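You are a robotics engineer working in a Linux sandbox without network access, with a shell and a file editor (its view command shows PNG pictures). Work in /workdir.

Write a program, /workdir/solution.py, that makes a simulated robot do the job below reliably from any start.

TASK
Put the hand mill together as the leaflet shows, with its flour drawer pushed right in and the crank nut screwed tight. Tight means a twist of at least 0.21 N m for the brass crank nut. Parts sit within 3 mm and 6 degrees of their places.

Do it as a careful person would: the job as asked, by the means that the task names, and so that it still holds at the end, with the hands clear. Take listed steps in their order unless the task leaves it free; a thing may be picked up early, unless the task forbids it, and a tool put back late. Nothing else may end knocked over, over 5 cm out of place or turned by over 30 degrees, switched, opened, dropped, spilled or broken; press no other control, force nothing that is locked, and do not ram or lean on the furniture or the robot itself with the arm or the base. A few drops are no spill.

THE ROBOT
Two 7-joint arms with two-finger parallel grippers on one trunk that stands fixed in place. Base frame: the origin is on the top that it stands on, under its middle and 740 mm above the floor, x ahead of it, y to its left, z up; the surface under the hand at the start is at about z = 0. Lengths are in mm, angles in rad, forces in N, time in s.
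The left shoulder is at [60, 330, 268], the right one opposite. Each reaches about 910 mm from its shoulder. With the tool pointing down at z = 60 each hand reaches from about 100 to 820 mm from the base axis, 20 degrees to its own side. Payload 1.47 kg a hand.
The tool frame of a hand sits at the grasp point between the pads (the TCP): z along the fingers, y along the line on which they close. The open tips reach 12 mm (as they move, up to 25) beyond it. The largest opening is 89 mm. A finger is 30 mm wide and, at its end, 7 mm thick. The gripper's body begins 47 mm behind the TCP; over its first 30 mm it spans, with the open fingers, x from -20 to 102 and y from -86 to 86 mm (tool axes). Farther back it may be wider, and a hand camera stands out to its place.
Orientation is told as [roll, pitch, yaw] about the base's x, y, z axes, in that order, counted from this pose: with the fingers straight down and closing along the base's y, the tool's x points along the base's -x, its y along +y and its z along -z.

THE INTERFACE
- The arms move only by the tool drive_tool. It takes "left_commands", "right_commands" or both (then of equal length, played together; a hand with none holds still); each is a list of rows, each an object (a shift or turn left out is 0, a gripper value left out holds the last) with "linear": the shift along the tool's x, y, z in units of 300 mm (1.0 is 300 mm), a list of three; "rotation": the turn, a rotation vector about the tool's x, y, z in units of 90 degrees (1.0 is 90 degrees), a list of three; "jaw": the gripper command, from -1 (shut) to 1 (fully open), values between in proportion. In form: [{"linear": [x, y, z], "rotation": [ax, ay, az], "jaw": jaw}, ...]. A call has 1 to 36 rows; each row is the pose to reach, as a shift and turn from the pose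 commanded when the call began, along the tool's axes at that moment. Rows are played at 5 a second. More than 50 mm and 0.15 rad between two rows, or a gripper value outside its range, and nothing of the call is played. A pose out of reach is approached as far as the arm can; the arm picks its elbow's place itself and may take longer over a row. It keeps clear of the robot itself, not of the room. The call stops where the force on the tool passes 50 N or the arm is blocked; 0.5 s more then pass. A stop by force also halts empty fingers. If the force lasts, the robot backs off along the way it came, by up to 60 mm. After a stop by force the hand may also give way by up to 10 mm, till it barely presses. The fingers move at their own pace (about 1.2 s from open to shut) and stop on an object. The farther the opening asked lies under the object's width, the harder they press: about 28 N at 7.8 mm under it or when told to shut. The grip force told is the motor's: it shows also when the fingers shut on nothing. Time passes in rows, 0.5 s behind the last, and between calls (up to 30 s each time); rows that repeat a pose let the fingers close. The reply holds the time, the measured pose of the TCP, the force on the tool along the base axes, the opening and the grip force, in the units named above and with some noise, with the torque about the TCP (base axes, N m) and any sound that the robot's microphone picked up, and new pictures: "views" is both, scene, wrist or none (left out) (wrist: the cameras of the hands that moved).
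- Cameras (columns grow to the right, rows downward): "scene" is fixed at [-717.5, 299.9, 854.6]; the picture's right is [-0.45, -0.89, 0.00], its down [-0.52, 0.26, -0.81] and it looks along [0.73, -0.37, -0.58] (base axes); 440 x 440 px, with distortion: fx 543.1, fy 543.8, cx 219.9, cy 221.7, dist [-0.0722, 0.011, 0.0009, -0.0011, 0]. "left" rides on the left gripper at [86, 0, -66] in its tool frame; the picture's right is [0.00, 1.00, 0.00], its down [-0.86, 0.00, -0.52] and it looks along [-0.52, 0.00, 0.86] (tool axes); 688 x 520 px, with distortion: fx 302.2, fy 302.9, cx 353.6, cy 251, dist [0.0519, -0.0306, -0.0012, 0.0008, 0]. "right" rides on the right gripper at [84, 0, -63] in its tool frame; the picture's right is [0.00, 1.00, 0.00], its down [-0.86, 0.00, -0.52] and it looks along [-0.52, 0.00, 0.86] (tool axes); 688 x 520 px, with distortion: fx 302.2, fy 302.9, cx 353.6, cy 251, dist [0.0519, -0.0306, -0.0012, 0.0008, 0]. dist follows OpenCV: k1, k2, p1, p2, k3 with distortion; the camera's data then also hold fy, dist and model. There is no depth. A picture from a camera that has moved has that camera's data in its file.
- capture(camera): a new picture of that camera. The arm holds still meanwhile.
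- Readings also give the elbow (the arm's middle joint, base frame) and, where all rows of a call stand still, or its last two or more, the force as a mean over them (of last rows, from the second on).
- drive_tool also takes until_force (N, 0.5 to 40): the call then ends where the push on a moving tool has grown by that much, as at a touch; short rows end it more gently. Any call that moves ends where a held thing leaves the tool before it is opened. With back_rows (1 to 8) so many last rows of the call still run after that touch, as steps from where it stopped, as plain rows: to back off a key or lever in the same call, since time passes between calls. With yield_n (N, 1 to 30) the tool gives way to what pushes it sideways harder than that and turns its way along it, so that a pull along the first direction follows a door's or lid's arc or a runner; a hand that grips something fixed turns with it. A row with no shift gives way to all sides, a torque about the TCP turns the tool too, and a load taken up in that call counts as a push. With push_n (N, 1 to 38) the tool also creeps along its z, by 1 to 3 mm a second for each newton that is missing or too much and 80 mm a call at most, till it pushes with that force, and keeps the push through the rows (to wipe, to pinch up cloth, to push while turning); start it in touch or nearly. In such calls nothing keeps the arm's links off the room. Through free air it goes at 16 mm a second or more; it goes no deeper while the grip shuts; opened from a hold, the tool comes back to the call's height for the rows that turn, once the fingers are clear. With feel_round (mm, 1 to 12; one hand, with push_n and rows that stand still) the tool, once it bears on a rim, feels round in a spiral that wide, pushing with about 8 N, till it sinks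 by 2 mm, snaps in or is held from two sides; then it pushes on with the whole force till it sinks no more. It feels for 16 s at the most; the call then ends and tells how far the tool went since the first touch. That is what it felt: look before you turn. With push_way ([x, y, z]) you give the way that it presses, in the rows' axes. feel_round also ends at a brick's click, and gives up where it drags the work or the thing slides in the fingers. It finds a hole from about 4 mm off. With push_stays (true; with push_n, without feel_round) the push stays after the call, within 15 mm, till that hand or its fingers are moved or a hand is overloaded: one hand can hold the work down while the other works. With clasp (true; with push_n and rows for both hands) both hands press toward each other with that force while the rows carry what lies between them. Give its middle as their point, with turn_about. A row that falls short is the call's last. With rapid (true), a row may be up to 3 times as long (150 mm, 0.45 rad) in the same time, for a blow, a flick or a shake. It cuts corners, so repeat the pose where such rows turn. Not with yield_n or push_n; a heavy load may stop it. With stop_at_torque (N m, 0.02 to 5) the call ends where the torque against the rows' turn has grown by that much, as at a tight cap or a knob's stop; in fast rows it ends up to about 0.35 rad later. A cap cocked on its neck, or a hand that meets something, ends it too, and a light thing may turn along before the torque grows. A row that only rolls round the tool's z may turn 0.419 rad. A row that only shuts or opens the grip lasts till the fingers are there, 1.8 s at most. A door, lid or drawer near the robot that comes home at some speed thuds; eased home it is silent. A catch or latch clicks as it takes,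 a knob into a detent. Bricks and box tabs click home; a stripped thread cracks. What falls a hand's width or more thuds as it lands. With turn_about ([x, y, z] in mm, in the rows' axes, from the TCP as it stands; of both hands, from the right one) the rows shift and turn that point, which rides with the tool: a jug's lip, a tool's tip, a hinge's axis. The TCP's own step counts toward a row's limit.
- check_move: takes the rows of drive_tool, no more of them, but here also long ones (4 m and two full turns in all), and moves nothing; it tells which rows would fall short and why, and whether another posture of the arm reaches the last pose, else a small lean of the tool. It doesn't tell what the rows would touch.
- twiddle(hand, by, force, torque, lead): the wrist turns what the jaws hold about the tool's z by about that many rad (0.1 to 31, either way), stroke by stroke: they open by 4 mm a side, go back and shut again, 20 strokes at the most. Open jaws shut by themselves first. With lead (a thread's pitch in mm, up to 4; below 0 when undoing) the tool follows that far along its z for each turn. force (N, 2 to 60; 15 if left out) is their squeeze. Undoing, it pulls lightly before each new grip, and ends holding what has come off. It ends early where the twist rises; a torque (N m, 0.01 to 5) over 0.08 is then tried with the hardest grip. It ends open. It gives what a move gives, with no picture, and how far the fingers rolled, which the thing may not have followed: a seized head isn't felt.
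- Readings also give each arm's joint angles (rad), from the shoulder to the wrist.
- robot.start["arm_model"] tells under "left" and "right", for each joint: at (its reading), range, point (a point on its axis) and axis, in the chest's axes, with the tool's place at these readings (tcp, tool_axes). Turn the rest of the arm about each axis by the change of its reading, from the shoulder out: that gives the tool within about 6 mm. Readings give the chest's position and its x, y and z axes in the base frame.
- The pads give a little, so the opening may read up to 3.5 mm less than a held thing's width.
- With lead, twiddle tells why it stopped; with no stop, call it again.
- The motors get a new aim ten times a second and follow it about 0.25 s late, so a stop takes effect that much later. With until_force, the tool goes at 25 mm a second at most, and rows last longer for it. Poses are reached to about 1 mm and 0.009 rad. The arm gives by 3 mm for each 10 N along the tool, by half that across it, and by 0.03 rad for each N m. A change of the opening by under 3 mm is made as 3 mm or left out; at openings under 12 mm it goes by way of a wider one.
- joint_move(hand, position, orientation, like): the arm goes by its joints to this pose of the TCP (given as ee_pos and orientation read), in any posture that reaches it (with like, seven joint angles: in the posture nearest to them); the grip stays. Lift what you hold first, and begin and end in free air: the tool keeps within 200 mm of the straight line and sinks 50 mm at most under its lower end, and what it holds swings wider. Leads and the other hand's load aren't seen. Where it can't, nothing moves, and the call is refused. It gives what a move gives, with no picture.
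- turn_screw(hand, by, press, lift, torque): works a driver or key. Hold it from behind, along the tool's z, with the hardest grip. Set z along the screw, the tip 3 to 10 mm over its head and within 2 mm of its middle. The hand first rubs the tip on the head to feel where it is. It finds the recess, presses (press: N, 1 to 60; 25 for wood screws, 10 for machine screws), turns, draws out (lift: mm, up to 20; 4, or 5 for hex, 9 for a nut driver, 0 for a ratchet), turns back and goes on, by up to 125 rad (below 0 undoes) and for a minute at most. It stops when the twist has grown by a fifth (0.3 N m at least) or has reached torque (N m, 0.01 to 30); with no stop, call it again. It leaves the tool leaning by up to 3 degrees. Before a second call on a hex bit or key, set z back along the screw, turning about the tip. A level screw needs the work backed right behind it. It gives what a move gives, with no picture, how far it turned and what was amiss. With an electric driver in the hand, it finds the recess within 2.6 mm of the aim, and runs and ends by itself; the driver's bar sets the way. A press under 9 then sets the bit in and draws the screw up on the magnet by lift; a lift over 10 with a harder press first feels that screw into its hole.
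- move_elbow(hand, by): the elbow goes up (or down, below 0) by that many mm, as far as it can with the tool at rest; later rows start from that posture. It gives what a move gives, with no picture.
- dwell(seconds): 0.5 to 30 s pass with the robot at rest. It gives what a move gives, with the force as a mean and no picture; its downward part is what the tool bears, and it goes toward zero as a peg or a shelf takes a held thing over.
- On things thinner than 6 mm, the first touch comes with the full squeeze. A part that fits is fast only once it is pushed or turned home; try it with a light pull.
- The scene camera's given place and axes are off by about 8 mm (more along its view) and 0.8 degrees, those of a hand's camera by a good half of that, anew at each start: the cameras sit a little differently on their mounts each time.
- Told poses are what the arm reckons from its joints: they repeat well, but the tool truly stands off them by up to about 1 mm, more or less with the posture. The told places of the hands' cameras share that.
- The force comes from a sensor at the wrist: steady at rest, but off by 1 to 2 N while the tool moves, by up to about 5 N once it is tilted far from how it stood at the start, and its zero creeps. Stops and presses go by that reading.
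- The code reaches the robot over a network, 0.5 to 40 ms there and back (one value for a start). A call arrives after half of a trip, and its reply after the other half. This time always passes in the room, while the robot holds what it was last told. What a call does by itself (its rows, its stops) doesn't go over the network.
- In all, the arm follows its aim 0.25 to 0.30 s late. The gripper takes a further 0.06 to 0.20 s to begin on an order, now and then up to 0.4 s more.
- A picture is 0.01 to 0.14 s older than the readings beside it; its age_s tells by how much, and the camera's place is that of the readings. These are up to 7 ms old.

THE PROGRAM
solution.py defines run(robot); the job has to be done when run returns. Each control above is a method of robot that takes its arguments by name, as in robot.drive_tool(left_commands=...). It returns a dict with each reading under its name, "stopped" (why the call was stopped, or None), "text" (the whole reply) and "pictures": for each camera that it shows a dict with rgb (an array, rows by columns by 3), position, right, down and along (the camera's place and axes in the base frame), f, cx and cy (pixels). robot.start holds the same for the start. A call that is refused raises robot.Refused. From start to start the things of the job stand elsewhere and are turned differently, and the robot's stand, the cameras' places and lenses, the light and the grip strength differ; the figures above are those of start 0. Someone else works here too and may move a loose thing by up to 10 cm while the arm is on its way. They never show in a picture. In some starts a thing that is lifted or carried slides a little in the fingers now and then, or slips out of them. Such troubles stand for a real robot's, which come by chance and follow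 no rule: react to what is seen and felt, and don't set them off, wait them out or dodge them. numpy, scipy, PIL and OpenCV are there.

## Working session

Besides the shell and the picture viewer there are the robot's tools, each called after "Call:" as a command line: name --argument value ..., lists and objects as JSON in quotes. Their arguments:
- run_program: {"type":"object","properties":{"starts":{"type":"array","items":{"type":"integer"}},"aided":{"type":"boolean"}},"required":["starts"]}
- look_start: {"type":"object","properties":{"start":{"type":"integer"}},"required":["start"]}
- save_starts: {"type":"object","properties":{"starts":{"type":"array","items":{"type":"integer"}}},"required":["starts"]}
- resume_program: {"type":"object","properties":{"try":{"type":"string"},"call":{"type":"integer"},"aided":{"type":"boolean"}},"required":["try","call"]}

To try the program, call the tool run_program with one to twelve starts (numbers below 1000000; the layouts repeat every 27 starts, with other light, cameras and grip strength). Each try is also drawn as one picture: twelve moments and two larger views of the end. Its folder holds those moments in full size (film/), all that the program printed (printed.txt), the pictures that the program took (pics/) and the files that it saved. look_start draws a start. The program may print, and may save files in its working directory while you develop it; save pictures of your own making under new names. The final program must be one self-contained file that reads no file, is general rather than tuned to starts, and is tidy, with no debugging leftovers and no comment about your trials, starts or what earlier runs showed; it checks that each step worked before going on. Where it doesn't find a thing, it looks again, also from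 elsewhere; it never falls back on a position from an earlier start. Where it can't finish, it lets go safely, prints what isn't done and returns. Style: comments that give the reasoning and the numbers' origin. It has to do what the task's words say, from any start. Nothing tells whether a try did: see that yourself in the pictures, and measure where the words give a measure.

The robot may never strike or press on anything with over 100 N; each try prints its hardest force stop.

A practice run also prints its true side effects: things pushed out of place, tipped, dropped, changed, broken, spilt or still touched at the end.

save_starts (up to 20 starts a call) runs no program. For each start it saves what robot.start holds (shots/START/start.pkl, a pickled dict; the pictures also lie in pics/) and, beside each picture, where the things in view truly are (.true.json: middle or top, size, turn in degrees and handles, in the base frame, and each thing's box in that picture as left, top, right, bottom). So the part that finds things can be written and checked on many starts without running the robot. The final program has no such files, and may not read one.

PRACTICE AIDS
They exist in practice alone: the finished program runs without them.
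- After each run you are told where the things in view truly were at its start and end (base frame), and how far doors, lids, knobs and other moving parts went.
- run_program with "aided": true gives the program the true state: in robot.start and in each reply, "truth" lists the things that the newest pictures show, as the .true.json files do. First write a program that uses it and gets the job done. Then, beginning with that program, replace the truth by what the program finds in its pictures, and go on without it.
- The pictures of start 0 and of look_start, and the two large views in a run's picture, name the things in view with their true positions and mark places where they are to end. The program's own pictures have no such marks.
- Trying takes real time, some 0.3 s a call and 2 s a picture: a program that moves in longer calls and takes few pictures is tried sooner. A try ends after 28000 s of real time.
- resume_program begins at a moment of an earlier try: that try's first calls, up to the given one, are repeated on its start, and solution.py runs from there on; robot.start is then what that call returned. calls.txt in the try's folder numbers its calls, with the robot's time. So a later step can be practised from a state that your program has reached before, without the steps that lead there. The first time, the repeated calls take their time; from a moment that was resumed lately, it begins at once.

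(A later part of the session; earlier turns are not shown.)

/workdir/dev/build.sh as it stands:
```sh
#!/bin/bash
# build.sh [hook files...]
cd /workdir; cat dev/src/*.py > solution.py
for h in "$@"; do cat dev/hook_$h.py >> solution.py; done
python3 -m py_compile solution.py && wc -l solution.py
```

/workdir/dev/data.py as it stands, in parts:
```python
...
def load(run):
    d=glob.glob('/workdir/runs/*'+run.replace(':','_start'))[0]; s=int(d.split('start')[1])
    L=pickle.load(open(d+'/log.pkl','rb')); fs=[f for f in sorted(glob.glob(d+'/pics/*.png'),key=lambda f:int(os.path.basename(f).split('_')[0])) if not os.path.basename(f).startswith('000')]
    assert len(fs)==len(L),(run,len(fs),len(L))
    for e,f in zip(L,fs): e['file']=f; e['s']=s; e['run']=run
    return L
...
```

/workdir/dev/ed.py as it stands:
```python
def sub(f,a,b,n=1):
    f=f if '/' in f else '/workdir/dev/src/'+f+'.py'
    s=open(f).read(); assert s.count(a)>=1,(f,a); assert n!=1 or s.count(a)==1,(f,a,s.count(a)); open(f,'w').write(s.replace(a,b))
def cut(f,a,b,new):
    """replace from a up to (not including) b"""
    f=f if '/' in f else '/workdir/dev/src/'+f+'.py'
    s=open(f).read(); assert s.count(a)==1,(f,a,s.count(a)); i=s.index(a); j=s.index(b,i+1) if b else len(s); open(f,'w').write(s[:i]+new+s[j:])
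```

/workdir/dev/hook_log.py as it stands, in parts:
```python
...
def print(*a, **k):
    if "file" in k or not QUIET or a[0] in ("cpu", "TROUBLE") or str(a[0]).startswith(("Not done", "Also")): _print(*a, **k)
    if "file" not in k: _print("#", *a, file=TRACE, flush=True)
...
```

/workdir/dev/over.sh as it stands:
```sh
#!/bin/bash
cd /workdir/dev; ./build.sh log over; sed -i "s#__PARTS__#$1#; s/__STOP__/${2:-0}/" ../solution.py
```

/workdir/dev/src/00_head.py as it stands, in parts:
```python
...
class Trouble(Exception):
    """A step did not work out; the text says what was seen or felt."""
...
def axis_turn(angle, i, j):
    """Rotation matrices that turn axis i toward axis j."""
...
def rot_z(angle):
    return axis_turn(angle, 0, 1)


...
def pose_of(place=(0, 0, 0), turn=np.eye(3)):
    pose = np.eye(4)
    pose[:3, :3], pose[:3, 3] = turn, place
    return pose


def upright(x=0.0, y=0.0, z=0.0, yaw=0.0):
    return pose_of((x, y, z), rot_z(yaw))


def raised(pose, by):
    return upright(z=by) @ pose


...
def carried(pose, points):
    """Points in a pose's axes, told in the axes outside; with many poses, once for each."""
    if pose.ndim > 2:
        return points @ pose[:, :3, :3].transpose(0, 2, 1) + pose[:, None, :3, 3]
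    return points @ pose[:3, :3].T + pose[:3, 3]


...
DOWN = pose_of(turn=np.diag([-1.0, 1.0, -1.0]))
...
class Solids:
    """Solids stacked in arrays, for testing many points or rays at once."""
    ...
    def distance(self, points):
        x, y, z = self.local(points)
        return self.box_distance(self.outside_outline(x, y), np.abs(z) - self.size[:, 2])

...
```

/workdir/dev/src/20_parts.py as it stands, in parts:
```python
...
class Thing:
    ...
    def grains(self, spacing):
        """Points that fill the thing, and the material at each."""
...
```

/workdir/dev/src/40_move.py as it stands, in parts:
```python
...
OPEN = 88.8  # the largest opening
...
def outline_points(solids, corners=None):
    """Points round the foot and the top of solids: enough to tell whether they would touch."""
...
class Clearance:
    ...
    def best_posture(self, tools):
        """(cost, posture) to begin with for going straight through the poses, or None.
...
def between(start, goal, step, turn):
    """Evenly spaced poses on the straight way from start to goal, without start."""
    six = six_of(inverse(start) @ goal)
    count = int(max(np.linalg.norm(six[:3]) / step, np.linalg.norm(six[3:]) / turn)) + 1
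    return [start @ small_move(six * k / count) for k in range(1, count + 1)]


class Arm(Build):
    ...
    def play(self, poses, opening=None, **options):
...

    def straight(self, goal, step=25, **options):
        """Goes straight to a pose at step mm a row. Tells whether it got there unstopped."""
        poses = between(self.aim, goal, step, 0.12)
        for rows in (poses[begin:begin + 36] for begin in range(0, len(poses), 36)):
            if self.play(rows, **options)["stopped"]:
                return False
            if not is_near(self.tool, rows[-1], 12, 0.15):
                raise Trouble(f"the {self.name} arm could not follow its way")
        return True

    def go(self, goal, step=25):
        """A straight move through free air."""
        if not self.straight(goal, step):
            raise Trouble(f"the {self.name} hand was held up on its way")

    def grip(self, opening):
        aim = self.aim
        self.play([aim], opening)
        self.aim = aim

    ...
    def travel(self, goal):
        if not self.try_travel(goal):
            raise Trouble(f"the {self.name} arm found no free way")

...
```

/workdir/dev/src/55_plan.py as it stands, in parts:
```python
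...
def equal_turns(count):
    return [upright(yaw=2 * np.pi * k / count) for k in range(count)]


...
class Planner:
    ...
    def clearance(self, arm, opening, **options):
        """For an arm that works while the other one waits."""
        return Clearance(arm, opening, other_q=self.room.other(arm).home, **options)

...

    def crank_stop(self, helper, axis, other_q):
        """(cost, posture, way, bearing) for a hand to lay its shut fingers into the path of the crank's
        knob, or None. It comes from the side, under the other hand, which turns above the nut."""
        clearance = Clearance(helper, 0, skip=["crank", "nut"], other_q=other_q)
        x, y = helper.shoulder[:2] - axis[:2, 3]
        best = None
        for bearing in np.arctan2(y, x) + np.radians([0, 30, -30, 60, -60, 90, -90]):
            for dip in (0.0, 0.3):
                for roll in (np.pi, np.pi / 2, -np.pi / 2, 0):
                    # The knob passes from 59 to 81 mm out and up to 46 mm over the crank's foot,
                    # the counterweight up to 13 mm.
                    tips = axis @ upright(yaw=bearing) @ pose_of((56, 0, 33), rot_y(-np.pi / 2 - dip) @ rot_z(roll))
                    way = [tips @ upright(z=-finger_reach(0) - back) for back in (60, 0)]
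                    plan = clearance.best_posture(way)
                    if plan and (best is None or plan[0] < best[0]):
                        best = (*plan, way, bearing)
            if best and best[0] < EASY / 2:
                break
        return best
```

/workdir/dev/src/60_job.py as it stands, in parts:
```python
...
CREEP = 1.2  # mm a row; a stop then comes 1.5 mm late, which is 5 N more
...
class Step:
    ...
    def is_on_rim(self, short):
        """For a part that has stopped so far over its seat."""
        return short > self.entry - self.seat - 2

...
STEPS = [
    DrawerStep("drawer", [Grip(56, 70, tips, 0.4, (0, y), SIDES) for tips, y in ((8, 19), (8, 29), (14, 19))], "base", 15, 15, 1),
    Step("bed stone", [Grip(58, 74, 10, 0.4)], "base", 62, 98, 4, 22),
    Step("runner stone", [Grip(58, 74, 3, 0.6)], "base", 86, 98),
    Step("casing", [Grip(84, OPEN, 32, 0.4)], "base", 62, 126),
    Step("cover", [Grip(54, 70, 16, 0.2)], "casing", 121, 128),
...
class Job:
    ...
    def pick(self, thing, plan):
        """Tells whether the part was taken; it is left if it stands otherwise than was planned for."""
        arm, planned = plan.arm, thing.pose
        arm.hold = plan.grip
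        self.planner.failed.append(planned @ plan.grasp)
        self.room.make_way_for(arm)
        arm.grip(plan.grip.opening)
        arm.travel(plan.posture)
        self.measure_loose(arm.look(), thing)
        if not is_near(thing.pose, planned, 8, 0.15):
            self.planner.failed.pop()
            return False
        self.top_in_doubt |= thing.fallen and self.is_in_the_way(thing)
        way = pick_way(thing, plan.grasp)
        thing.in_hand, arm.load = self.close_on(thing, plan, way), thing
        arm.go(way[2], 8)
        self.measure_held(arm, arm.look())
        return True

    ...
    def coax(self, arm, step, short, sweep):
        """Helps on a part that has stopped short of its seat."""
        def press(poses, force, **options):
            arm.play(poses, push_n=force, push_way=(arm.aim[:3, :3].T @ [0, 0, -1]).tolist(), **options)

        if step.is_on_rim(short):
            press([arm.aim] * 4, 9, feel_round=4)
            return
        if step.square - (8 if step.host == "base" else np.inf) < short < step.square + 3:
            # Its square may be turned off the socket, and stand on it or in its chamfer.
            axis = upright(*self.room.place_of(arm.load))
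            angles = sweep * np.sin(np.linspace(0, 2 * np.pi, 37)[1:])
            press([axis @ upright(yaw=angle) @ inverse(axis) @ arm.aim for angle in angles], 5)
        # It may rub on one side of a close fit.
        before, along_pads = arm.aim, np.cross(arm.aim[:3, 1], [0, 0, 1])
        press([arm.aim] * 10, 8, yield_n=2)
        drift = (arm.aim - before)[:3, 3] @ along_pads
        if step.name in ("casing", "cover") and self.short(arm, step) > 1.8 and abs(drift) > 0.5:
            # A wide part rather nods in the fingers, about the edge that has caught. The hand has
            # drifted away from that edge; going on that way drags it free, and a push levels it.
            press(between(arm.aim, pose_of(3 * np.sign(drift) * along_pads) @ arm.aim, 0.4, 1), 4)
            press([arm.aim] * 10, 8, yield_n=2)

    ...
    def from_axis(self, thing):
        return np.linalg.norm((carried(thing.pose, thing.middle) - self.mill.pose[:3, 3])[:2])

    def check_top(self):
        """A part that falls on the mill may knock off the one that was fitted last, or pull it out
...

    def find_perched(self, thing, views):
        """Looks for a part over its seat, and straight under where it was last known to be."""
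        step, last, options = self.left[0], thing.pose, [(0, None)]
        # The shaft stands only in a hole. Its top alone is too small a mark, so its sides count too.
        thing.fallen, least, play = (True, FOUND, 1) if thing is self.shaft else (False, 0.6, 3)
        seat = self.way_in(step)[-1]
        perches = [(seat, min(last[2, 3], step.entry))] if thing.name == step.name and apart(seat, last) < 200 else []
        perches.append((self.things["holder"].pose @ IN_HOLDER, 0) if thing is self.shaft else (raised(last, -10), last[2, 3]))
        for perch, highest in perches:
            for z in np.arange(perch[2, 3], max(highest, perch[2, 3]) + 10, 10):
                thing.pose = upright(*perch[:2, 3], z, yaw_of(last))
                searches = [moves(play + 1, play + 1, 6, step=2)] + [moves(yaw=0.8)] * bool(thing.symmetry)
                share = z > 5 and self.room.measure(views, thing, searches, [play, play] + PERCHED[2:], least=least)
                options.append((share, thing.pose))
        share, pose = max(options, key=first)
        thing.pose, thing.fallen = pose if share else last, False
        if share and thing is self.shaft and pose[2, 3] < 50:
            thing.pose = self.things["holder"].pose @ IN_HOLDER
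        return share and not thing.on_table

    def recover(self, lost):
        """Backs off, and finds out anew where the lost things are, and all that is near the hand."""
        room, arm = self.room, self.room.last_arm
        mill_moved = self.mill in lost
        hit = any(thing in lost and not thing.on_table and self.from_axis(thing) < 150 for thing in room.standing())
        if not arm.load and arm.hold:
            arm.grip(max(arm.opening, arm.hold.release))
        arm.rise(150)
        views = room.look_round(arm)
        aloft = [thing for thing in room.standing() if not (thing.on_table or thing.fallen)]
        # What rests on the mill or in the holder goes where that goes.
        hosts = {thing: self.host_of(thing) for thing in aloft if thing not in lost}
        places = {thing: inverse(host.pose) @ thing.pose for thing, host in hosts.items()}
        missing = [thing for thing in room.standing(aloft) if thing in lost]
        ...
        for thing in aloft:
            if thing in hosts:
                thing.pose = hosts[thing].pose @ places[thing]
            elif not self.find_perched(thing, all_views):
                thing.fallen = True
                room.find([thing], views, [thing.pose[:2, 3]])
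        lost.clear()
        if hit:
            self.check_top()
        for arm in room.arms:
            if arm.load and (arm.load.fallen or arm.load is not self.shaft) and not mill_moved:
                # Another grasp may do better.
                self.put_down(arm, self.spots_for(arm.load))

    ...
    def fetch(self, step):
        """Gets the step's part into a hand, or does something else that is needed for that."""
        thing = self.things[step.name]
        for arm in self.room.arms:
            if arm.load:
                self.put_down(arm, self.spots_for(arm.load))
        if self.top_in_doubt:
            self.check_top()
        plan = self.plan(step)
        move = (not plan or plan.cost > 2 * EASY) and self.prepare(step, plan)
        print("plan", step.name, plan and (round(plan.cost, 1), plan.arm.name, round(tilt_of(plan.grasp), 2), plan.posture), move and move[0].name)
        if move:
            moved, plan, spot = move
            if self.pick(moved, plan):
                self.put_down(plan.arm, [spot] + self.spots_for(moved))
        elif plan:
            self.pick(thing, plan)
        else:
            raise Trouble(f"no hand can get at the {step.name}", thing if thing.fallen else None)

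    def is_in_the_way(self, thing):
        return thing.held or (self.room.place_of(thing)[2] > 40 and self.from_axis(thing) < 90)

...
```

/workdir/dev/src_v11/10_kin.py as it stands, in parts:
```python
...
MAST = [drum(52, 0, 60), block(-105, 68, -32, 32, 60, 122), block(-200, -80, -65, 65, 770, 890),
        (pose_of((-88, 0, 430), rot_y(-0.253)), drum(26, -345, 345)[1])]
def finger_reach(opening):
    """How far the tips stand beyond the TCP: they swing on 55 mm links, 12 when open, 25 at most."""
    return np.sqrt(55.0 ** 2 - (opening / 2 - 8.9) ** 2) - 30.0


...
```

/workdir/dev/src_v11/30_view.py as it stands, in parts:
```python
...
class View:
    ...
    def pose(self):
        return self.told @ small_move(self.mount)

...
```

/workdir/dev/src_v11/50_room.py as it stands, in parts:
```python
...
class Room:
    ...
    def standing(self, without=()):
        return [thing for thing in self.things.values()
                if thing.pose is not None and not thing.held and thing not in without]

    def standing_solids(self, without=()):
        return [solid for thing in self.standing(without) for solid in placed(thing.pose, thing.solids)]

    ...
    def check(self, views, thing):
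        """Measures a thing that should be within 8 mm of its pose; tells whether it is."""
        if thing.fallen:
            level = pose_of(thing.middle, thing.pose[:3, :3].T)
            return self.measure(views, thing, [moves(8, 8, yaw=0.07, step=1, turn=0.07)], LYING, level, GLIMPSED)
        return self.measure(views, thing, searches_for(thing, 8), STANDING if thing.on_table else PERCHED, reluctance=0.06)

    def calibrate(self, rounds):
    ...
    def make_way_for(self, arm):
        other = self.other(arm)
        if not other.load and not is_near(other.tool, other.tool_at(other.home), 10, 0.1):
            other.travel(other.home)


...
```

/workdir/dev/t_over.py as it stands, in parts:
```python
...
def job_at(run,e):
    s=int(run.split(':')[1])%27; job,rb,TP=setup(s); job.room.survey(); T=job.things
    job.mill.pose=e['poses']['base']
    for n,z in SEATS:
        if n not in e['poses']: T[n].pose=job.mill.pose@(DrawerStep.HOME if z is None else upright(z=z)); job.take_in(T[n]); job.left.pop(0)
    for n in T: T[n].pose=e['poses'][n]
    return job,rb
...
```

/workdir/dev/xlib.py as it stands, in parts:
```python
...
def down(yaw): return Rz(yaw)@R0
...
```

View /workdir/runs/043_start5/film.png

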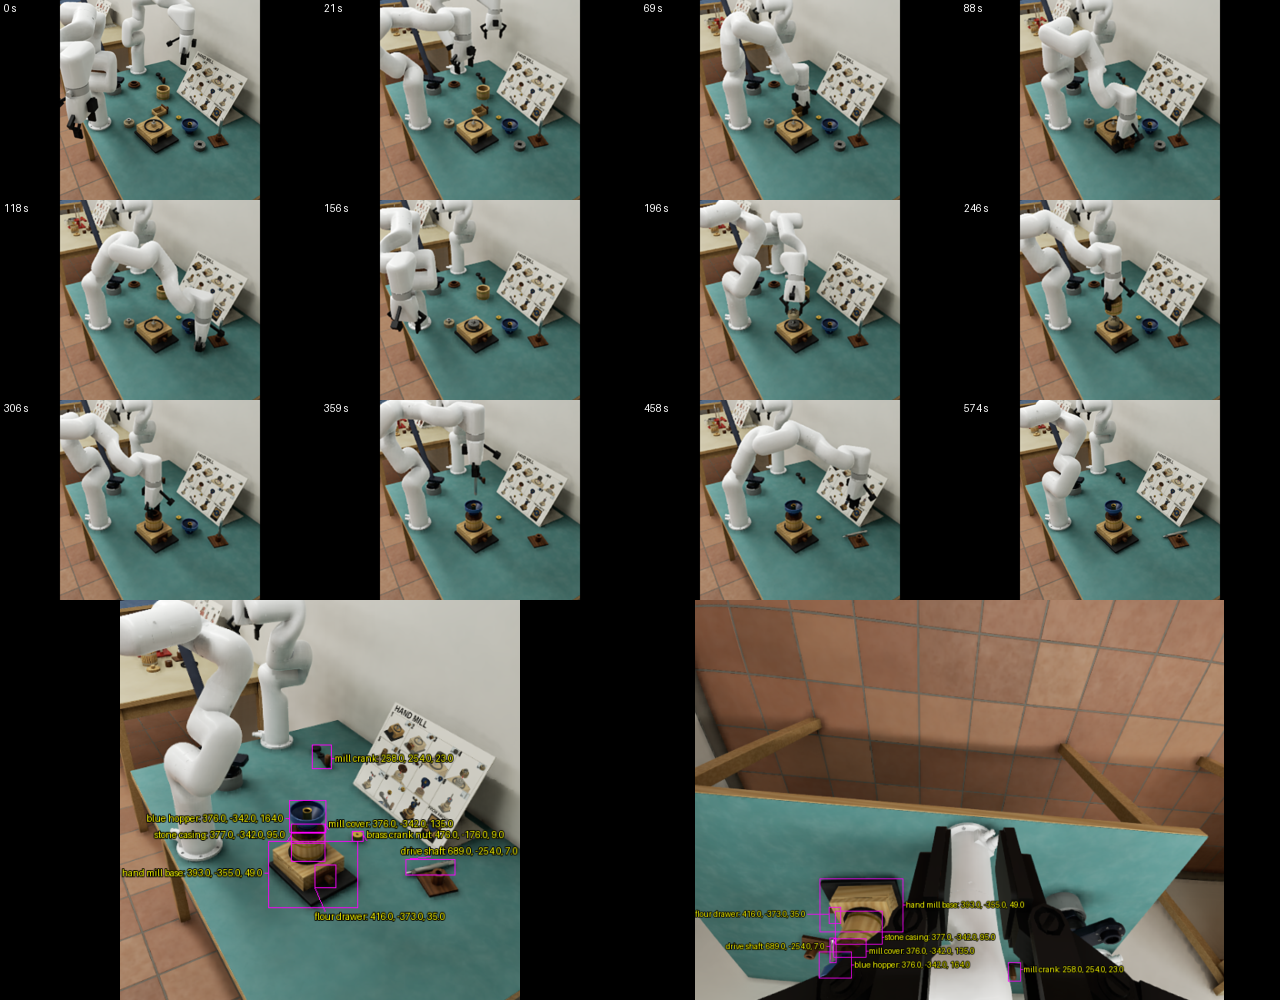

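```bash
cd /workdir/dev; sed -n 1,175p src/00_head.py; cat sim.py
```

```text
"""Puts the hand mill together as its leaflet shows.

Lengths are in mm, angles in rad, forces in N; a pose is a 4 x 4 matrix in the base frame.
"""
import copy
from collections import namedtuple
from itertools import islice, product

import cv2
import numpy as np
from scipy.linalg import block_diag
from scipy.sparse.csgraph import dijkstra
from scipy.spatial import ConvexHull
from scipy.spatial.distance import cdist
from scipy.spatial.transform import Rotation


class Trouble(Exception):
    """A step did not work out; the text says what was seen or felt."""

    def __init__(self, text, lost=None):
        """lost: a thing that may not be where it was taken to be."""
        super().__init__(text)
        self.lost = lost


# ---------------------------------------------------------------------------------------------
# Poses and solids
# ---------------------------------------------------------------------------------------------

def axis_turn(angle, i, j):
    """Rotation matrices that turn axis i toward axis j."""
    angle = np.asarray(angle, float)
    turn = np.zeros(angle.shape + (3, 3))
    turn[..., 3 - i - j, 3 - i - j] = 1
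    turn[..., i, i] = turn[..., j, j] = np.cos(angle)
    turn[..., j, i] = np.sin(angle)
    turn[..., i, j] = -np.sin(angle)
    return turn


def rot_z(angle):
    return axis_turn(angle, 0, 1)


def rot_y(angle):
    return axis_turn(angle, 2, 0)


def first(option):
    return option[0]


def wrap(angle, period=2 * np.pi):
    return (angle + period / 2) % period - period / 2


def pose_of(place=(0, 0, 0), turn=np.eye(3)):
    pose = np.eye(4)
    pose[:3, :3], pose[:3, 3] = turn, place
    return pose


def upright(x=0.0, y=0.0, z=0.0, yaw=0.0):
    return pose_of((x, y, z), rot_z(yaw))


def raised(pose, by):
    return upright(z=by) @ pose


def inverse(pose):
    return pose_of(-pose[:3, :3].T @ pose[:3, 3], pose[:3, :3].T)


def carried(pose, points):
    """Points in a pose's axes, told in the axes outside; with many poses, once for each."""
    if pose.ndim > 2:
        return points @ pose[:, :3, :3].transpose(0, 2, 1) + pose[:, None, :3, 3]
    return points @ pose[:3, :3].T + pose[:3, 3]


def small_move(six):
    """The pose made of a shift and a rotation vector."""
    return pose_of(six[:3], Rotation.from_rotvec(six[3:]).as_matrix())


def six_of(pose):
    return np.r_[pose[:3, 3], Rotation.from_matrix(pose[:3, :3]).as_rotvec()]


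def yaw_of(pose):
    return np.arctan2(pose[1, 0] - pose[0, 1], pose[0, 0] + pose[1, 1])


def tilt_of(pose):
    return np.arccos(min(1.0, abs(pose[2, 2])))


def apart(a, b):
    return np.linalg.norm(a[:3, 3] - b[:3, 3])


def is_near(a, b, distance, angle):
    return apart(a, b) < distance and np.linalg.norm(six_of(inverse(a) @ b)[3:]) < angle


# The tool's axes at orientation [0, 0, 0]: fingers down, closing along y.
DOWN = pose_of(turn=np.diag([-1.0, 1.0, -1.0]))


def block(x0, x1, y0, y1, z0, z1):
    """A solid is its pose and (half length, half width, half height, radius of its corners)."""
    return (upright((x0 + x1) / 2, (y0 + y1) / 2, (z0 + z1) / 2),
            np.array([(x1 - x0) / 2, (y1 - y0) / 2, (z1 - z0) / 2, 0.0]))


def drum(radius, z0, z1, x=0.0, y=0.0):
    return upright(x, y, (z0 + z1) / 2), np.array([0.0, 0.0, (z1 - z0) / 2, radius])


def top_of(solid):
    return solid[0][2, 3] + solid[1][2]


def placed(pose, solids):
    return [(pose @ own, size) for own, size in solids]


class Solids:
    """Solids stacked in arrays, for testing many points or rays at once."""

    def __init__(self, solids):
        poses = np.array([pose for pose, _ in solids])
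        self.size = np.array([size for _, size in solids], np.float32)
        self.axes = poses[:, :3, :3].transpose(1, 2, 0).reshape(3, -1).astype(np.float32)
        self.offset = np.einsum("mi,mij->jm", poses[:, :3, 3], poses[:, :3, :3]).astype(np.float32)

    def local(self, points):
        """x, y and z of each point in each solid's own axes."""
        flat = points.reshape(-1, 3).astype(np.float32) @ self.axes
        return np.moveaxis(flat.reshape(points.shape[:-1] + self.offset.shape) - self.offset, -2, 0)

    def outside_outline(self, x, y):
        u, v = np.abs(x) - self.size[:, 0], np.abs(y) - self.size[:, 1]
        return self.box_distance(u, v) - self.size[:, 3]

    @staticmethod
    def box_distance(u, v):
        a, b = np.maximum(u, 0), np.maximum(v, 0)
        return np.sqrt(a * a + b * b) + np.minimum(np.maximum(u, v), 0)

    def distance(self, points):
        x, y, z = self.local(points)
        return self.box_distance(self.outside_outline(x, y), np.abs(z) - self.size[:, 2])

    def hide(self, points, eye):
        """Which points lie behind a solid. The first 3 mm of a ray are left out, so that a
        solid does not hide its own edges; the rest has to miss each outline by 0.3 mm."""
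        way = eye - points
        way /= np.linalg.norm(way, axis=1, keepdims=True)
        start = self.local(points + 3 * way)
        step = self.local(eye)[:, None] - start
        with np.errstate(divide="ignore", invalid="ignore"):
            ends = (np.array([-1, 1])[:, None, None] * self.size[:, 2] - start[2]) / step[2]
            nearest = -(start[:2] * step[:2]).sum(0) / (step[:2] ** 2).sum(0)
        enter, leave = np.maximum(ends.min(0), 0), np.minimum(ends.max(0), 1)
        # Only the stretch of the ray near the solid needs testing.
        span = (self.size[:, :2].sum(1) + 1) / np.maximum(np.hypot(step[0], step[1]), 1)
        along = np.clip(nearest + np.linspace(-1, 1, 21)[:, None, None] * span, enter, leave)
        gap = self.outside_outline(start[0] + along * step[0], start[1] + along * step[1]).min(0)
        return ((enter < leave) & (gap < 0.3)).any(1)
"""Offline run of the whole job with perfect sight and a kinematic robot: tests the planning only."""
from data import *
import common, traceback
G=common.__dict__
QUIET=True
_p=print
def pr(*a,**k):
    if not QUIET or a[0]=='TROUBLE' or str(a[0]).startswith(('Not','Also')): _p('   ',*a,**k)
G['print']=pr
SURVEYS={0:'019:0',1:'019:1',3:'019:3',4:'019:4',6:'019:6',8:'019:8',11:'019:11',12:'019:12',15:'019:15',2:'012:2',5:'012:5',7:'018:7',9:'012:9',10:'014:10',13:'018:13',16:'014:16',14:'020:14'}
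try: SURVEYS.update(eval(open('/workdir/dev/surveys.txt').read()))
except FileNotFoundError: pass
def table_of(s):
    f=f'/tmp/table{s}.npy'
    if os.path.exists(f): return np.load(f)
    if s not in SURVEYS: return None
    es=[x for x in load(SURVEYS[s]) if x['where']=='look_round'][:8]; t=seen_table([view(e,es[-1]['mount']*0) for e in es]); np.save(f,t); return t
class Fake:
    class Refused(Exception): pass
    def __init__(s,start):
        s.start=start; s.B={n:Build(n,start) for n in('left','right')}; s.n=0
        s.q={n:np.array(start[n+'_joint angles'])*s.B[n].signs for n in s.B}; s.w={n:88.8 for n in s.B}; s.carried=[]
    def reply(s,**k):
        r={'stopped':None}; s.n+=1
        for n,b in s.B.items():
            t=b.tool_at(s.q[n]); r.update({n+'_ee_pos':t[:3,3],n+'_orientation':Rotation.from_matrix((t@DOWN)[:3,:3]).as_euler('xyz'),n+'_joint angles':s.q[n]*b.signs,n+'_grip_width':s.w[n],n+'_contact_force':[0,0,0],n+'_moment':[0,0,0]})
        r.update(k); return r
    def joint_move(s,hand,position,orientation,like):
        s.q[hand]=np.array(like)*s.B[hand].signs; a=s.arm(hand)
        if a.load: s.carried.append((a.load.name,(s.B[hand].tool_at(s.q[hand])@a.load.in_hand)[:3,3]))
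        return s.reply()
    def arm(s,n): return [a for a in s.job.room.arms if a.name==n][0]
    def ik(s,n,goal):
        b=s.B[n]; q=s.q[n].copy()
        for _ in range(12):
            t=b.tool_at(q); e=six_of(inverse(t)@goal)*[1,1,1,200,200,200]
            if np.abs(e).max()<0.01: break
            J=np.array([six_of(inverse(t)@b.tool_at(q+1e-5*d))*[1,1,1,200,200,200]/1e-5 for d in np.eye(7)]).T
            W=np.diag(np.clip(b.room_to_limits(q)/0.15,0.02,1))
            q=np.clip(q+W@J.T@np.linalg.solve(J@W@J.T+np.eye(6),e),b.low,b.high)
        s.q[n]=q
    def drive_tool(s,**k):
        n='left' if 'left_commands' in k else 'right'; a=s.arm(n); rows=k[n+'_commands']; aim=a.aim; who=sys._getframe(3).f_code.co_name
        for row in rows:
            s.ik(n,aim@small_move(np.r_[np.array(row['linear'])*300,np.array(row['rotation'])*np.pi/2]))
            if 'jaw' in row: s.w[n]=(row['jaw']+1)/2*OPEN if row['jaw']>-1 or sys._getframe(4).f_code.co_name=='tighten' else a.hold.width
        if 'stop_at_torque' in k:
            c=s.job.things['crank']
            if k['stop_at_torque']>0.21: return s.reply(stopped='torque')
            c.pose=c.pose@upright(yaw=-np.linalg.norm(rows[-1]['rotation'])*np.pi/2)
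        return s.reply()
    def twiddle(s,hand,by,**k): return s.reply(**{'fingers rolled':by})
def truth_poses(s):
    TP=true_poses(list(truth_of(s).values()))
    if s in SURVEYS: TP={**true_poses(list([x for x in load(SURVEYS[s]) if x['where']=='look_round'][7]['all_truth'].values())),**TP}
    if 'holder' not in TP and 'shaft' in TP: TP['holder']=raised(TP['shaft'],-8)
    return TP
def setup(s,seed=None):
    st=pickle.load(open(f'/workdir/shots/{s}/start.pkl','rb')); rb=Fake(st); TP=truth_poses(s); tab=table_of(s)
    G['seen_table']=_seen
    if tab is None: tab=np.array([p[:2,3]+d for p in TP.values() for d in ((80,0),(-80,0),(0,80),(0,-80))])
    job=rb.job=Job(rb); room=job.room; first_table=room.table
    G['seen_table']=lambda v: np.r_[first_table,tab]
    def find(things,views,near=(),toppled=False):
        for t in things:
            if t.pose is None and t.name in TP: t.pose=TP[t.name]
    room.find=find; room.calibrate=lambda r:None; room.guesses=lambda *a:[]; room.chart=lambda *a:None
    room.measure=lambda *a,**k:1.0; room.sightings=lambda *a:[]
    job.find_crank_turn=lambda v:1
    return job,rb,TP
_seen=seen_table
G['calibrate_by_fingers']=lambda v:None
Arm.look=lambda self:FakeRoom()
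if __name__=='__main__':
    args=[a for a in sys.argv[1:] if a!='-v']; QUIET='-v' not in sys.argv
    for a in args:
        s,_,seed=a.partition('.'); s=int(s); t=time.time(); job,rb,TP=setup(s)
        if len(TP)<11: _p(s,'truth lacks',set(mill_things())-set(TP))
        if seed:
            rng=np.random.default_rng(int(seed)); persist=job.persist
            def persist2(step):
                th=job.things[step.name]
                if step.name!='shaft':
                    for _ in range(50):
                        p=upright(*rng.normal(0,55,2))@th.pose@upright(yaw=rng.uniform(-.5,.5)); pts=carried(p,outline_points(th.solids)); e=job.room.table_edges
                        feet=[drum(70,0,100,*a.shoulder[:2]) for a in job.room.arms]
                        if Solids(MAST+feet+job.room.standing_solids([th])).distance(pts).min()>10 and (pts[:,:2]@e[:,:2].T+e[:,2]).max()<0: th.pose=p; break
                persist(step)
            job.persist=persist2
        try: job.run()
        except Exception: traceback.print_exc()
        _p(a,'calls',rb.n,round(time.time()-t),'s',flush=True)
```

```bash
cd /workdir/dev; cp -r src src_v12; cat > e.py <<'EOF'
from ed import *
sub('55_plan','''    def crank_stop(self''','''    def drag(self, thing):
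        """(cost, arm, posture, way) for drawing a part away from its neighbours with the tips of the
        shut fingers on its top, or None. Should it roll, it stays under the tips for 44 mm."""
        points, middle = carried(thing.pose, thing.grains(4)[0]), carried(thing.pose, thing.middle)
        top = max(points, key=lambda point: point[2] - 0.2 * np.linalg.norm((point - middle)[:2]))
        others, options = Solids(MAST + self.room.standing_solids([thing])), []
        for bearing in np.arange(12) * np.pi / 6:
            shift = rot_z(bearing) @ [44, 0, 0]
            gaps = np.array([others.distance(points + share * shift).min(1) for share in (0, 0.2, 0.5, 1)]).clip(max=30)
            if gaps.min() < min(gaps[0].min(), 3) - 1:
                continue
            for arm, turn, lean in product(self.room.arms, equal_turns(2), (0, 0.3, -0.3, 0.6, -0.6)):
                tips = upright(*top - shift / 4 + [0, 0, 2 + 8 * abs(lean)], bearing) @ turn @ pose_of(turn=axis_turn(lean, 1, 2))
                tool = tips @ DOWN @ upright(z=-finger_reach(0))
                way = [raised(tool, 60), tool, pose_of(shift) @ tool]
                plan = self.clearance(arm, 0, skip=[thing.name]).best_posture(way)
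                if plan:
                    options.append((plan[0] + 3 * abs(lean) - gaps[1:].mean(), arm, plan[1], way))
        return min(options, key=first, default=None)

    def crank_stop(self''')
sub('60_job','''    def find_perched(self''','''    def drag_clear(self, thing):
        """For a part that has rolled up against something, so that no finger fits in between."""
        plan = carried(thing.pose, outline_points(thing.solids))[:, 2].min() < 20 and self.planner.drag(thing)
        if not plan:
            return
        _, arm, posture, (above, on_top, end) = plan
        self.room.make_way_for(arm)
        arm.hold = None
        arm.grip(0)
        arm.travel(posture)
        arm.go(raised(on_top, 10), 10)
        if not arm.straight(raised(on_top, -6), CREEP, until_force=3):
            arm.press(between(arm.aim, raised(end, arm.aim[2, 3] - end[2, 3]), 2, 1), 5)
        arm.go(raised(arm.aim, 60), 6)
        arm.grip(OPEN)

    def find_perched(self''')
sub('60_job','''        else:
            raise Trouble(f"no hand can get at the {step.name}", thing if thing.fallen else None)
''','''        else:
            if thing.fallen:
                self.drag_clear(thing)
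            raise Trouble(f"no hand can get at the {step.name}", thing if thing.fallen else None)
''')
cut('60_job','''        def press(poses, force, **options):''','''        if step.is_on_rim(short):''','')
sub('60_job','''            press([arm.aim] * 4''','''            arm.press([arm.aim] * 4''')
sub('60_job','''            press([axis''','''            arm.press([axis''')
sub('60_job','''        press([arm.aim] * 10, 8, yield_n=2)
        drift''','''        arm.press([arm.aim] * 10, 8, yield_n=2)
        drift''')
sub('60_job','''            press(between(arm.aim, pose_of(3''','''            arm.press(between(arm.aim, pose_of(3''')
sub('60_job','''            press([arm.aim] * 10, 8, yield_n=2)
''','''            arm.press([arm.aim] * 10, 8, yield_n=2)
''')
sub('40_move','''    def straight(self''','''    def press(self, poses, force, **options):
        """Goes through the poses while it pushes straight down."""
        self.play(poses, push_n=force, push_way=(self.aim[:3, :3].T @ [0, 0, -1]).tolist(), **options)

    def straight(self''')
# the top is checked once nothing lies on it
sub('60_job','''        self.top_in_doubt |= thing.fallen and self.is_in_the_way(thing)
''','')
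sub('60_job','''        hit = any(thing in lost and not thing.on_table and self.from_axis(thing) < 150 for thing in room.standing())
''','''        near_mill = [thing for thing in room.standing() if thing in lost and not thing.on_table and self.from_axis(thing) < 150]
''')
sub('60_job','''        if hit:
            self.check_top()
''','''        self.top_in_doubt |= any(thing.fallen or thing.on_table for thing in near_mill)
''')
sub('60_job','''        if self.top_in_doubt:
            self.check_top()
''','''        if self.top_in_doubt and not any(self.is_in_the_way(self.things[each.name]) for each in self.left):
            self.check_top()
''')
EOF
python3 e.py; grep -n "press(" src/*.py; ./build.sh log
cat > t_drag.py <<'EOF'
from t_over import *
L=load('043:5'); e=L[-1]
job,rb=job_at('043:5',e); th=job.things['shaft']; th.fallen=True
t=time.time(); p=job.planner.drag(th); print(time.time()-t, p[0],p[1].name,p[2]); print(p[3][1].round(2),p[3][2][:3,3]); print(th.pose.round(2))
th.pose=pose_of((p[3][2]-p[3][1])[:3,3]/2)@th.pose
print(job.plan(STEPS[6]))
EOF
export OMP_NUM_THREADS=1 OPENBLAS_NUM_THREADS=1; python3 t_drag.py
```

```text
src/40_move.py:279:    def press(self, poses, force, **options):
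src/60_job.py:408:            arm.press([arm.aim] * 4, 9, feel_round=4)
src/60_job.py:414:            arm.press([axis @ upright(yaw=angle) @ inverse(axis) @ arm.aim for angle in angles], 5)
src/60_job.py:417:        arm.press([arm.aim] * 10, 8, yield_n=2)
src/60_job.py:422:            arm.press(between(arm.aim, pose_of(3 * np.sign(drift) * along_pads) @ arm.aim, 0.4, 1), 4)
src/60_job.py:423:            arm.press([arm.aim] * 10, 8, yield_n=2)
src/60_job.py:697:            arm.press(between(arm.aim, raised(end, arm.aim[2, 3] - end[2, 3]), 2, 1), 5)
3046 solution.py
0.279285192489624 -25.443049157986422 right [ 0.1   0.76  0.05  1.32 -0.04  1.06  0.15]
[[   1.     -0.      0.    707.36]
 [  -0.     -1.      0.   -243.09]
 [   0.      0.     -1.     39.01]
 [   0.      0.      0.      1.  ]] [ 663.36 -243.09   39.01]
[[  -0.33    0.46    0.83  639.07]
 [   0.48   -0.67    0.56 -286.87]
 [   0.81    0.58   -0.      7.44]
 [   0.      0.      0.      1.  ]]
Plan(cost=np.float64(2.3107692523887957), arm=<common.Arm object at 0x7f8d3146c590>, grip=<common.Grip object at 0x7f8d460dea80>, grasp=array([[ -0.  ,  -0.58,  -0.81,  16.22],
       [ -0.  ,   0.81,  -0.58,  11.65],
       [  1.  ,   0.  ,  -0.  , 100.  ],
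       [  0.  ,   0.  ,   0.  ,   1.  ]]), posture=array([ 0.18,  0.73, -0.03,  1.35,  0.03,  1.06, -0.46]))
```

```bash
cd /workdir/dev; ./over.sh 'runner,casing,cover/hopper,shaft/shaft,crank/bed,casing,shaft/cover,crank/shaft,crank' 0
```

```text
3073 solution.py
```

Call:
run_program --starts '[4,5,6,7,8,9]' --aided true

```text
start 4: the program ran to its end; ended at 932 s after 450 calls; force stops 0; side effects: none; picture: runs/044_start4/film.png
truly, at the start (base frame, mm): hand mill base middle [403.0, -144.0, 49.0], turned -40.0 degrees; flour drawer middle [220.0, -302.0, 20.0], turned 167.0 degrees; grey bed stone middle [596.0, -458.0, 12.0], turned -130.0 degrees; beige runner stone middle [479.0, -392.0, 20.0], turned -79.0 degrees; stone casing middle [350.0, 31.0, 33.0], turned 81.0 degrees; mill cover middle [239.0, -45.0, 14.0], turned -76.0 degrees; blue hopper middle [621.0, -251.0, 30.0], turned -75.0 degrees; drive shaft middle [723.0, -341.0, 80.0], turned -24.0 degrees; mill crank middle [315.0, 258.0, 23.0], turned 99.0 degrees; brass crank nut middle [428.0, -303.0, 9.0], turned -16.0 degrees; mill leaflet middle [613.0, 49.0, 133.0], turned -48.0 degrees
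truly, at the end (base frame, mm): hand mill base middle [403.0, -144.0, 49.0], turned -40.0 degrees; flour drawer middle [384.0, -167.0, 35.0], turned -40.0 degrees; stone casing middle [416.0, -129.0, 95.0], turned 19.0 degrees; mill cover middle [416.0, -129.0, 135.0], turned -137.0 degrees; blue hopper middle [416.0, -129.0, 164.0], turned -93.0 degrees; drive shaft middle [416.0, -129.0, 182.0], turned -130.0 degrees; mill crank middle [420.0, -131.0, 251.0], turned -40.0 degrees; brass crank nut middle [416.0, -129.0, 248.0], turned -153.0 degrees
TROUBLE will inject ['cover', 'crank'] kdir/runs/044_start4
TROUBLE cover INJECTED 4 off, call 174
TROUBLE ->  cover [ 416. -129.  121.] err [ 0.  1. -1.] tilt 0/0 call 184
TROUBLE crank the crank slipped out of the fingers
TROUBLE ->  crank [316. 253.   0.] err [-0.  0.  0.] tilt 0/0 call 255
TROUBLE crank INJECTED 45 off, call 282
TROUBLE ->  crank [ 606. -220.   13.] err [ 0. -0.  0.] tilt 81/83 call 300
cpu 94 calls 450 pics 85 MB 473

start 5: the program ran to its end; ended at 1239 s after 701 calls; force stops 0; side effects: none; picture: runs/044_start5/film.png
truly, at the start (base frame, mm): hand mill base middle [393.0, -355.0, 49.0], turned 53.0 degrees; flour drawer middle [365.0, -145.0, 20.0], turned 141.0 degrees; grey bed stone middle [621.0, -371.0, 12.0], turned 1.0 degrees; beige runner stone middle [223.0, -299.0, 20.0], turned -69.0 degrees; stone casing middle [332.0, 29.0, 33.0], turned 50.0 degrees; mill cover middle [105.0, 110.0, 14.0], turned 9.0 degrees; blue hopper middle [552.0, -268.0, 30.0], turned -43.0 degrees; drive shaft middle [707.0, -301.0, 80.0], turned -59.0 degrees; mill crank middle [258.0, 254.0, 23.0], turned -56.0 degrees; brass crank nut middle [476.0, -176.0, 9.0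], turned -67.0 degrees; mill leaflet middle [623.0, 28.0, 133.0], turned -44.0 degrees
truly, at the end (base frame, mm): hand mill base middle [393.0, -355.0, 49.0], turned 53.0 degrees; flour drawer middle [417.0, -373.0, 35.0], turned 53.0 degrees; stone casing middle [377.0, -342.0, 95.0], turned -11.0 degrees; mill cover middle [376.0, -342.0, 135.0], turned -47.0 degrees; blue hopper middle [376.0, -343.0, 164.0], turned -17.0 degrees; drive shaft middle [376.0, -343.0, 182.0], turned -126.0 degrees; mill crank middle [379.0, -339.0, 251.0], turned 54.0 degrees; brass crank nut middle [376.0, -343.0, 248.0], turned -102.0 degrees
TROUBLE will inject ['shaft', 'crank'] kdir/runs/044_start5
TROUBLE shaft INJECTED 10 off, call 219
TROUBLE ->  shaft [ 445. -234.    7.] err [ 8.  1. -0.] tilt 90/90 call 237
TROUBLE shaft the hopper is no longer on its seat
TROUBLE ->  hopper [ 575. -280.   17.] err [-0.  1.  1.] tilt 60/59 call 262
TROUBLE shaft the cover is no longer on its seat
TROUBLE ->  cover [ 682. -224.    0.] err [-0.  0. -0.] tilt 0/1 call 287
TROUBLE crank INJECTED 45 off, call 497
TROUBLE ->  crank [ 245. -502.   15.] err [-0. -0. -0.] tilt 90/90 call 515
cpu 108 calls 701 pics 146 MB 457

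start 6: the program ran to its end; ended at 980 s after 510 calls; force stops 0; side effects: none; picture: runs/044_start6/film.png
truly, at the start (base frame, mm): hand mill base middle [277.0, -346.0, 49.0], turned -159.0 degrees; flour drawer middle [303.0, -78.0, 20.0], turned 94.0 degrees; grey bed stone middle [789.0, -351.0, 12.0], turned -177.0 degrees; beige runner stone middle [398.0, -470.0, 20.0], turned -80.0 degrees; stone casing middle [385.0, 24.0, 33.0], turned -49.0 degrees; mill cover middle [164.0, 27.0, 14.0], turned -33.0 degrees; blue hopper middle [514.0, -146.0, 30.0], turned -40.0 degrees; drive shaft middle [635.0, -407.0, 80.0], turned -42.0 degrees; mill crank middle [141.0, 187.0, 23.0], turned 83.0 degrees; brass crank nut middle [558.0, -246.0, 9.0], turned -10.0 degrees; shaft holder middle [635.0, -407.0, 20.0], turned -42.0 degrees; mill leaflet middle [678.0, -64.0, 133.0], turned -45.0 degrees
truly, at the end (base frame, mm): hand mill base middle [277.0, -346.0, 49.0], turned -159.0 degrees; flour drawer middle [266.0, -318.0, 35.0], turned -159.0 degrees; stone casing middle [284.0, -364.0, 95.0], turned 154.0 degrees; mill cover middle [284.0, -364.0, 135.0], turned -15.0 degrees; blue hopper middle [284.0, -364.0, 164.0], turned -39.0 degrees; drive shaft middle [284.0, -364.0, 182.0], turned 24.0 degrees; mill crank middle [280.0, -365.0, 251.0], turned -156.0 degrees; brass crank nut middle [284.0, -364.0, 248.0], turned -45.0 degrees
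TROUBLE will inject ['runner', 'casing', 'cover'] kdir/runs/044_start6
TROUBLE runner stone INJECTED 18 off, call 115
TROUBLE ->  runner stone [ 266. -536.    0.] err [0. 1. 0.] tilt 0/0 call 134
TROUBLE casing INJECTED 45 off, call 183
TROUBLE ->  casing [ 491. -318.    0.] err [-0.  1.  0.] tilt 0/180 call 201
TROUBLE cover INJECTED 30 off, call 256
TROUBLE ->  cover [ 264. -384.  128.] err [ 1.  0. -1.] tilt 0/0 call 274
cpu 83 calls 510 pics 120 MB 473

start 7: the program ran to its end; ended at 1180 s after 615 calls; force stops 0; side effects: none; picture: runs/044_start7/film.png
truly, at the start (base frame, mm): hand mill base middle [276.0, -149.0, 49.0], turned -31.0 degrees; flour drawer middle [85.0, -83.0, 20.0], turned 108.0 degrees; grey bed stone middle [412.0, -31.0, 12.0], turned 80.0 degrees; beige runner stone middle [384.0, -277.0, 20.0], turned -149.0 degrees; stone casing middle [265.0, 78.0, 33.0], turned -36.0 degrees; mill cover middle [106.0, 116.0, 14.0], turned -11.0 degrees; blue hopper middle [511.0, -124.0, 30.0], turned -144.0 degrees; drive shaft middle [591.0, -355.0, 80.0], turned -74.0 degrees; mill crank middle [279.0, 253.0, 23.0], turned 61.0 degrees; brass crank nut middle [486.0, -276.0, 9.0], turned 56.0 degrees; mill leaflet middle [554.0, 84.0, 133.0], turned -49.0 degrees; shaft holder middle [591.0, -355.0, 20.0], turned -74.0 degrees
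truly, at the end (base frame, mm): hand mill base middle [276.0, -149.0, 49.0], turned -31.0 degrees; flour drawer middle [261.0, -175.0, 35.0], turned -31.0 degrees; stone casing middle [285.0, -131.0, 95.0], turned -68.0 degrees; mill cover middle [285.0, -131.0, 135.0], turned -19.0 degrees; blue hopper middle [285.0, -131.0, 164.0], turned 88.0 degrees; drive shaft middle [285.0, -131.0, 182.0], turned 151.0 degrees; mill crank middle [289.0, -134.0, 251.0], turned -30.0 degrees; brass crank nut middle [285.0, -131.0, 248.0], turned 36.0 degrees
TROUBLE will inject ['hopper', 'shaft'] kdir/runs/044_start7
TROUBLE drawer the drawer is not right in
TROUBLE ->  drawer [ 233. -223.   15.] err [-0. -0. -0.] tilt 0/0 call 85
TROUBLE drawer the drawer is not right in
TROUBLE ->  drawer [ 237. -215.   15.] err [ 0.  0. -0.] tilt 0/0 call 104
TROUBLE hopper INJECTED 18 off, call 253
TROUBLE ->  hopper [ 291. -147.  148.] err [-0. -0.  0.] tilt 0/0 call 278
TROUBLE shaft INJECTED 18 off, call 348
TROUBLE ->  shaft [ 408. -128.    8.] err [-0.  0.  0.] tilt 90/90 call 366
TROUBLE shaft the hopper is no longer on its seat
TROUBLE ->  hopper [ 328. -328.   17.] err [-0.  0.  1.] tilt 60/59 call 392
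cpu 92 calls 615 pics 137 MB 472

start 8: the program ran to its end; ended at 1061 s after 557 calls; force stops 0; side effects: none; picture: runs/044_start8/film.png
truly, at the start (base frame, mm): hand mill base middle [471.0, -181.0, 49.0], turned 109.0 degrees; flour drawer middle [163.0, -241.0, 20.0], turned -172.0 degrees; grey bed stone middle [431.0, -416.0, 12.0], turned -93.0 degrees; beige runner stone middle [556.0, -528.0, 20.0], turned -143.0 degrees; stone casing middle [451.0, 192.0, 33.0], turned -14.0 degrees; mill cover middle [228.0, -51.0, 14.0], turned 173.0 degrees; blue hopper middle [306.0, -374.0, 30.0], turned 64.0 degrees; drive shaft middle [648.0, -367.0, 80.0], turned -5.0 degrees; mill crank middle [195.0, 165.0, 23.0], turned -57.0 degrees; brass crank nut middle [529.0, -351.0, 9.0], turned -105.0 degrees; shaft holder middle [648.0, -367.0, 20.0], turned -5.0 degrees
truly, at the end (base frame, mm): hand mill base middle [471.0, -181.0, 49.0], turned 109.0 degrees; flour drawer middle [499.0, -170.0, 35.0], turned 109.0 degrees; stone casing middle [451.0, -187.0, 95.0], turned -109.0 degrees; mill cover middle [452.0, -188.0, 135.0], turned 101.0 degrees; blue hopper middle [451.0, -187.0, 164.0], turned 50.0 degrees; drive shaft middle [451.0, -187.0, 182.0], turned 20.0 degrees; mill crank middle [450.0, -184.0, 251.0], turned 110.0 degrees; brass crank nut middle [451.0, -187.0, 248.0], turned 132.0 degrees
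TROUBLE will inject ['shaft', 'crank'] kdir/runs/044_start8
TROUBLE shaft INJECTED 18 off, call 213
TROUBLE ->  shaft [370. -20.   5.] err [ 2. -1.  0.] tilt 88/90 call 239
TROUBLE shaft the hopper is no longer on its seat
TROUBLE ->  hopper [546. -34.  17.] err [-1.  1.  1.] tilt 60/60 call 272
TROUBLE crank INJECTED 45 off, call 430
TROUBLE ->  crank [ 318. -431.    0.] err [-1.  0.  0.] tilt 0/0 call 448
cpu 90 calls 557 pics 111 MB 469

start 9: the program ran to its end; ended at 1195 s after 605 calls; force stops 0; side effects: none; picture: runs/044_start9/film.png
truly, at the start (base frame, mm): hand mill base middle [299.0, -250.0, 49.0], turned 135.0 degrees; flour drawer middle [198.0, -143.0, 20.0], turned -58.0 degrees; grey bed stone middle [566.0, -430.0, 12.0], turned 84.0 degrees; beige runner stone middle [458.0, -95.0, 20.0], turned 157.0 degrees; stone casing middle [320.0, 22.0, 33.0], turned -45.0 degrees; mill cover middle [117.0, -49.0, 14.0], turned 48.0 degrees; blue hopper middle [563.0, -215.0, 30.0], turned -41.0 degrees; drive shaft middle [743.0, -299.0, 80.0], turned -57.0 degrees; mill crank middle [304.0, 154.0, 23.0], turned 37.0 degrees; brass crank nut middle [710.0, -432.0, 9.0], turned -179.0 degrees; mill leaflet middle [628.0, 38.0, 133.0], turned -46.0 degrees; shaft holder middle [743.0, -299.0, 20.0], turned -57.0 degrees
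truly, at the end (base frame, mm): hand mill base middle [299.0, -250.0, 49.0], turned 135.0 degrees; flour drawer middle [321.0, -229.0, 35.0], turned 135.0 degrees; stone casing middle [285.0, -264.0, 95.0], turned -89.0 degrees; mill cover middle [285.0, -263.0, 135.0], turned -177.0 degrees; blue hopper middle [285.0, -264.0, 164.0], turned -169.0 degrees; drive shaft middle [285.0, -263.0, 182.0], turned -44.0 degrees; mill crank middle [281.0, -260.0, 251.0], turned 136.0 degrees; brass crank nut middle [285.0, -263.0, 248.0], turned -110.0 degrees
TROUBLE will inject ['bed', 'casing', 'shaft'] kdir/runs/044_start9
TROUBLE bed stone INJECTED 18 off, call 74
TROUBLE ->  bed stone [ 295. -258.   87.] err [1. 2. 0.] tilt 59/58 call 92
TROUBLE casing INJECTED 4 off, call 192
TROUBLE ->  casing [ 286. -261.   66.] err [-1.  2. -0.] tilt 5/5 call 202
TROUBLE shaft INJECTED 30 off, call 300
TROUBLE ->  shaft [ 314. -132.   21.] err [0. 1. 1.] tilt 97/97 call 318
TROUBLE shaft the hopper is no longer on its seat
TROUBLE ->  hopper [ 550. -287.   17.] err [1. 1. 1.] tilt 60/59 call 343
TROUBLE shaft the shaft slipped out of the fingers
TROUBLE ->  shaft [ 308. -116.    8.] err [0. 2. 0.] tilt 90/90 call 417
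cpu 104 calls 605 pics 128 MB 468
```

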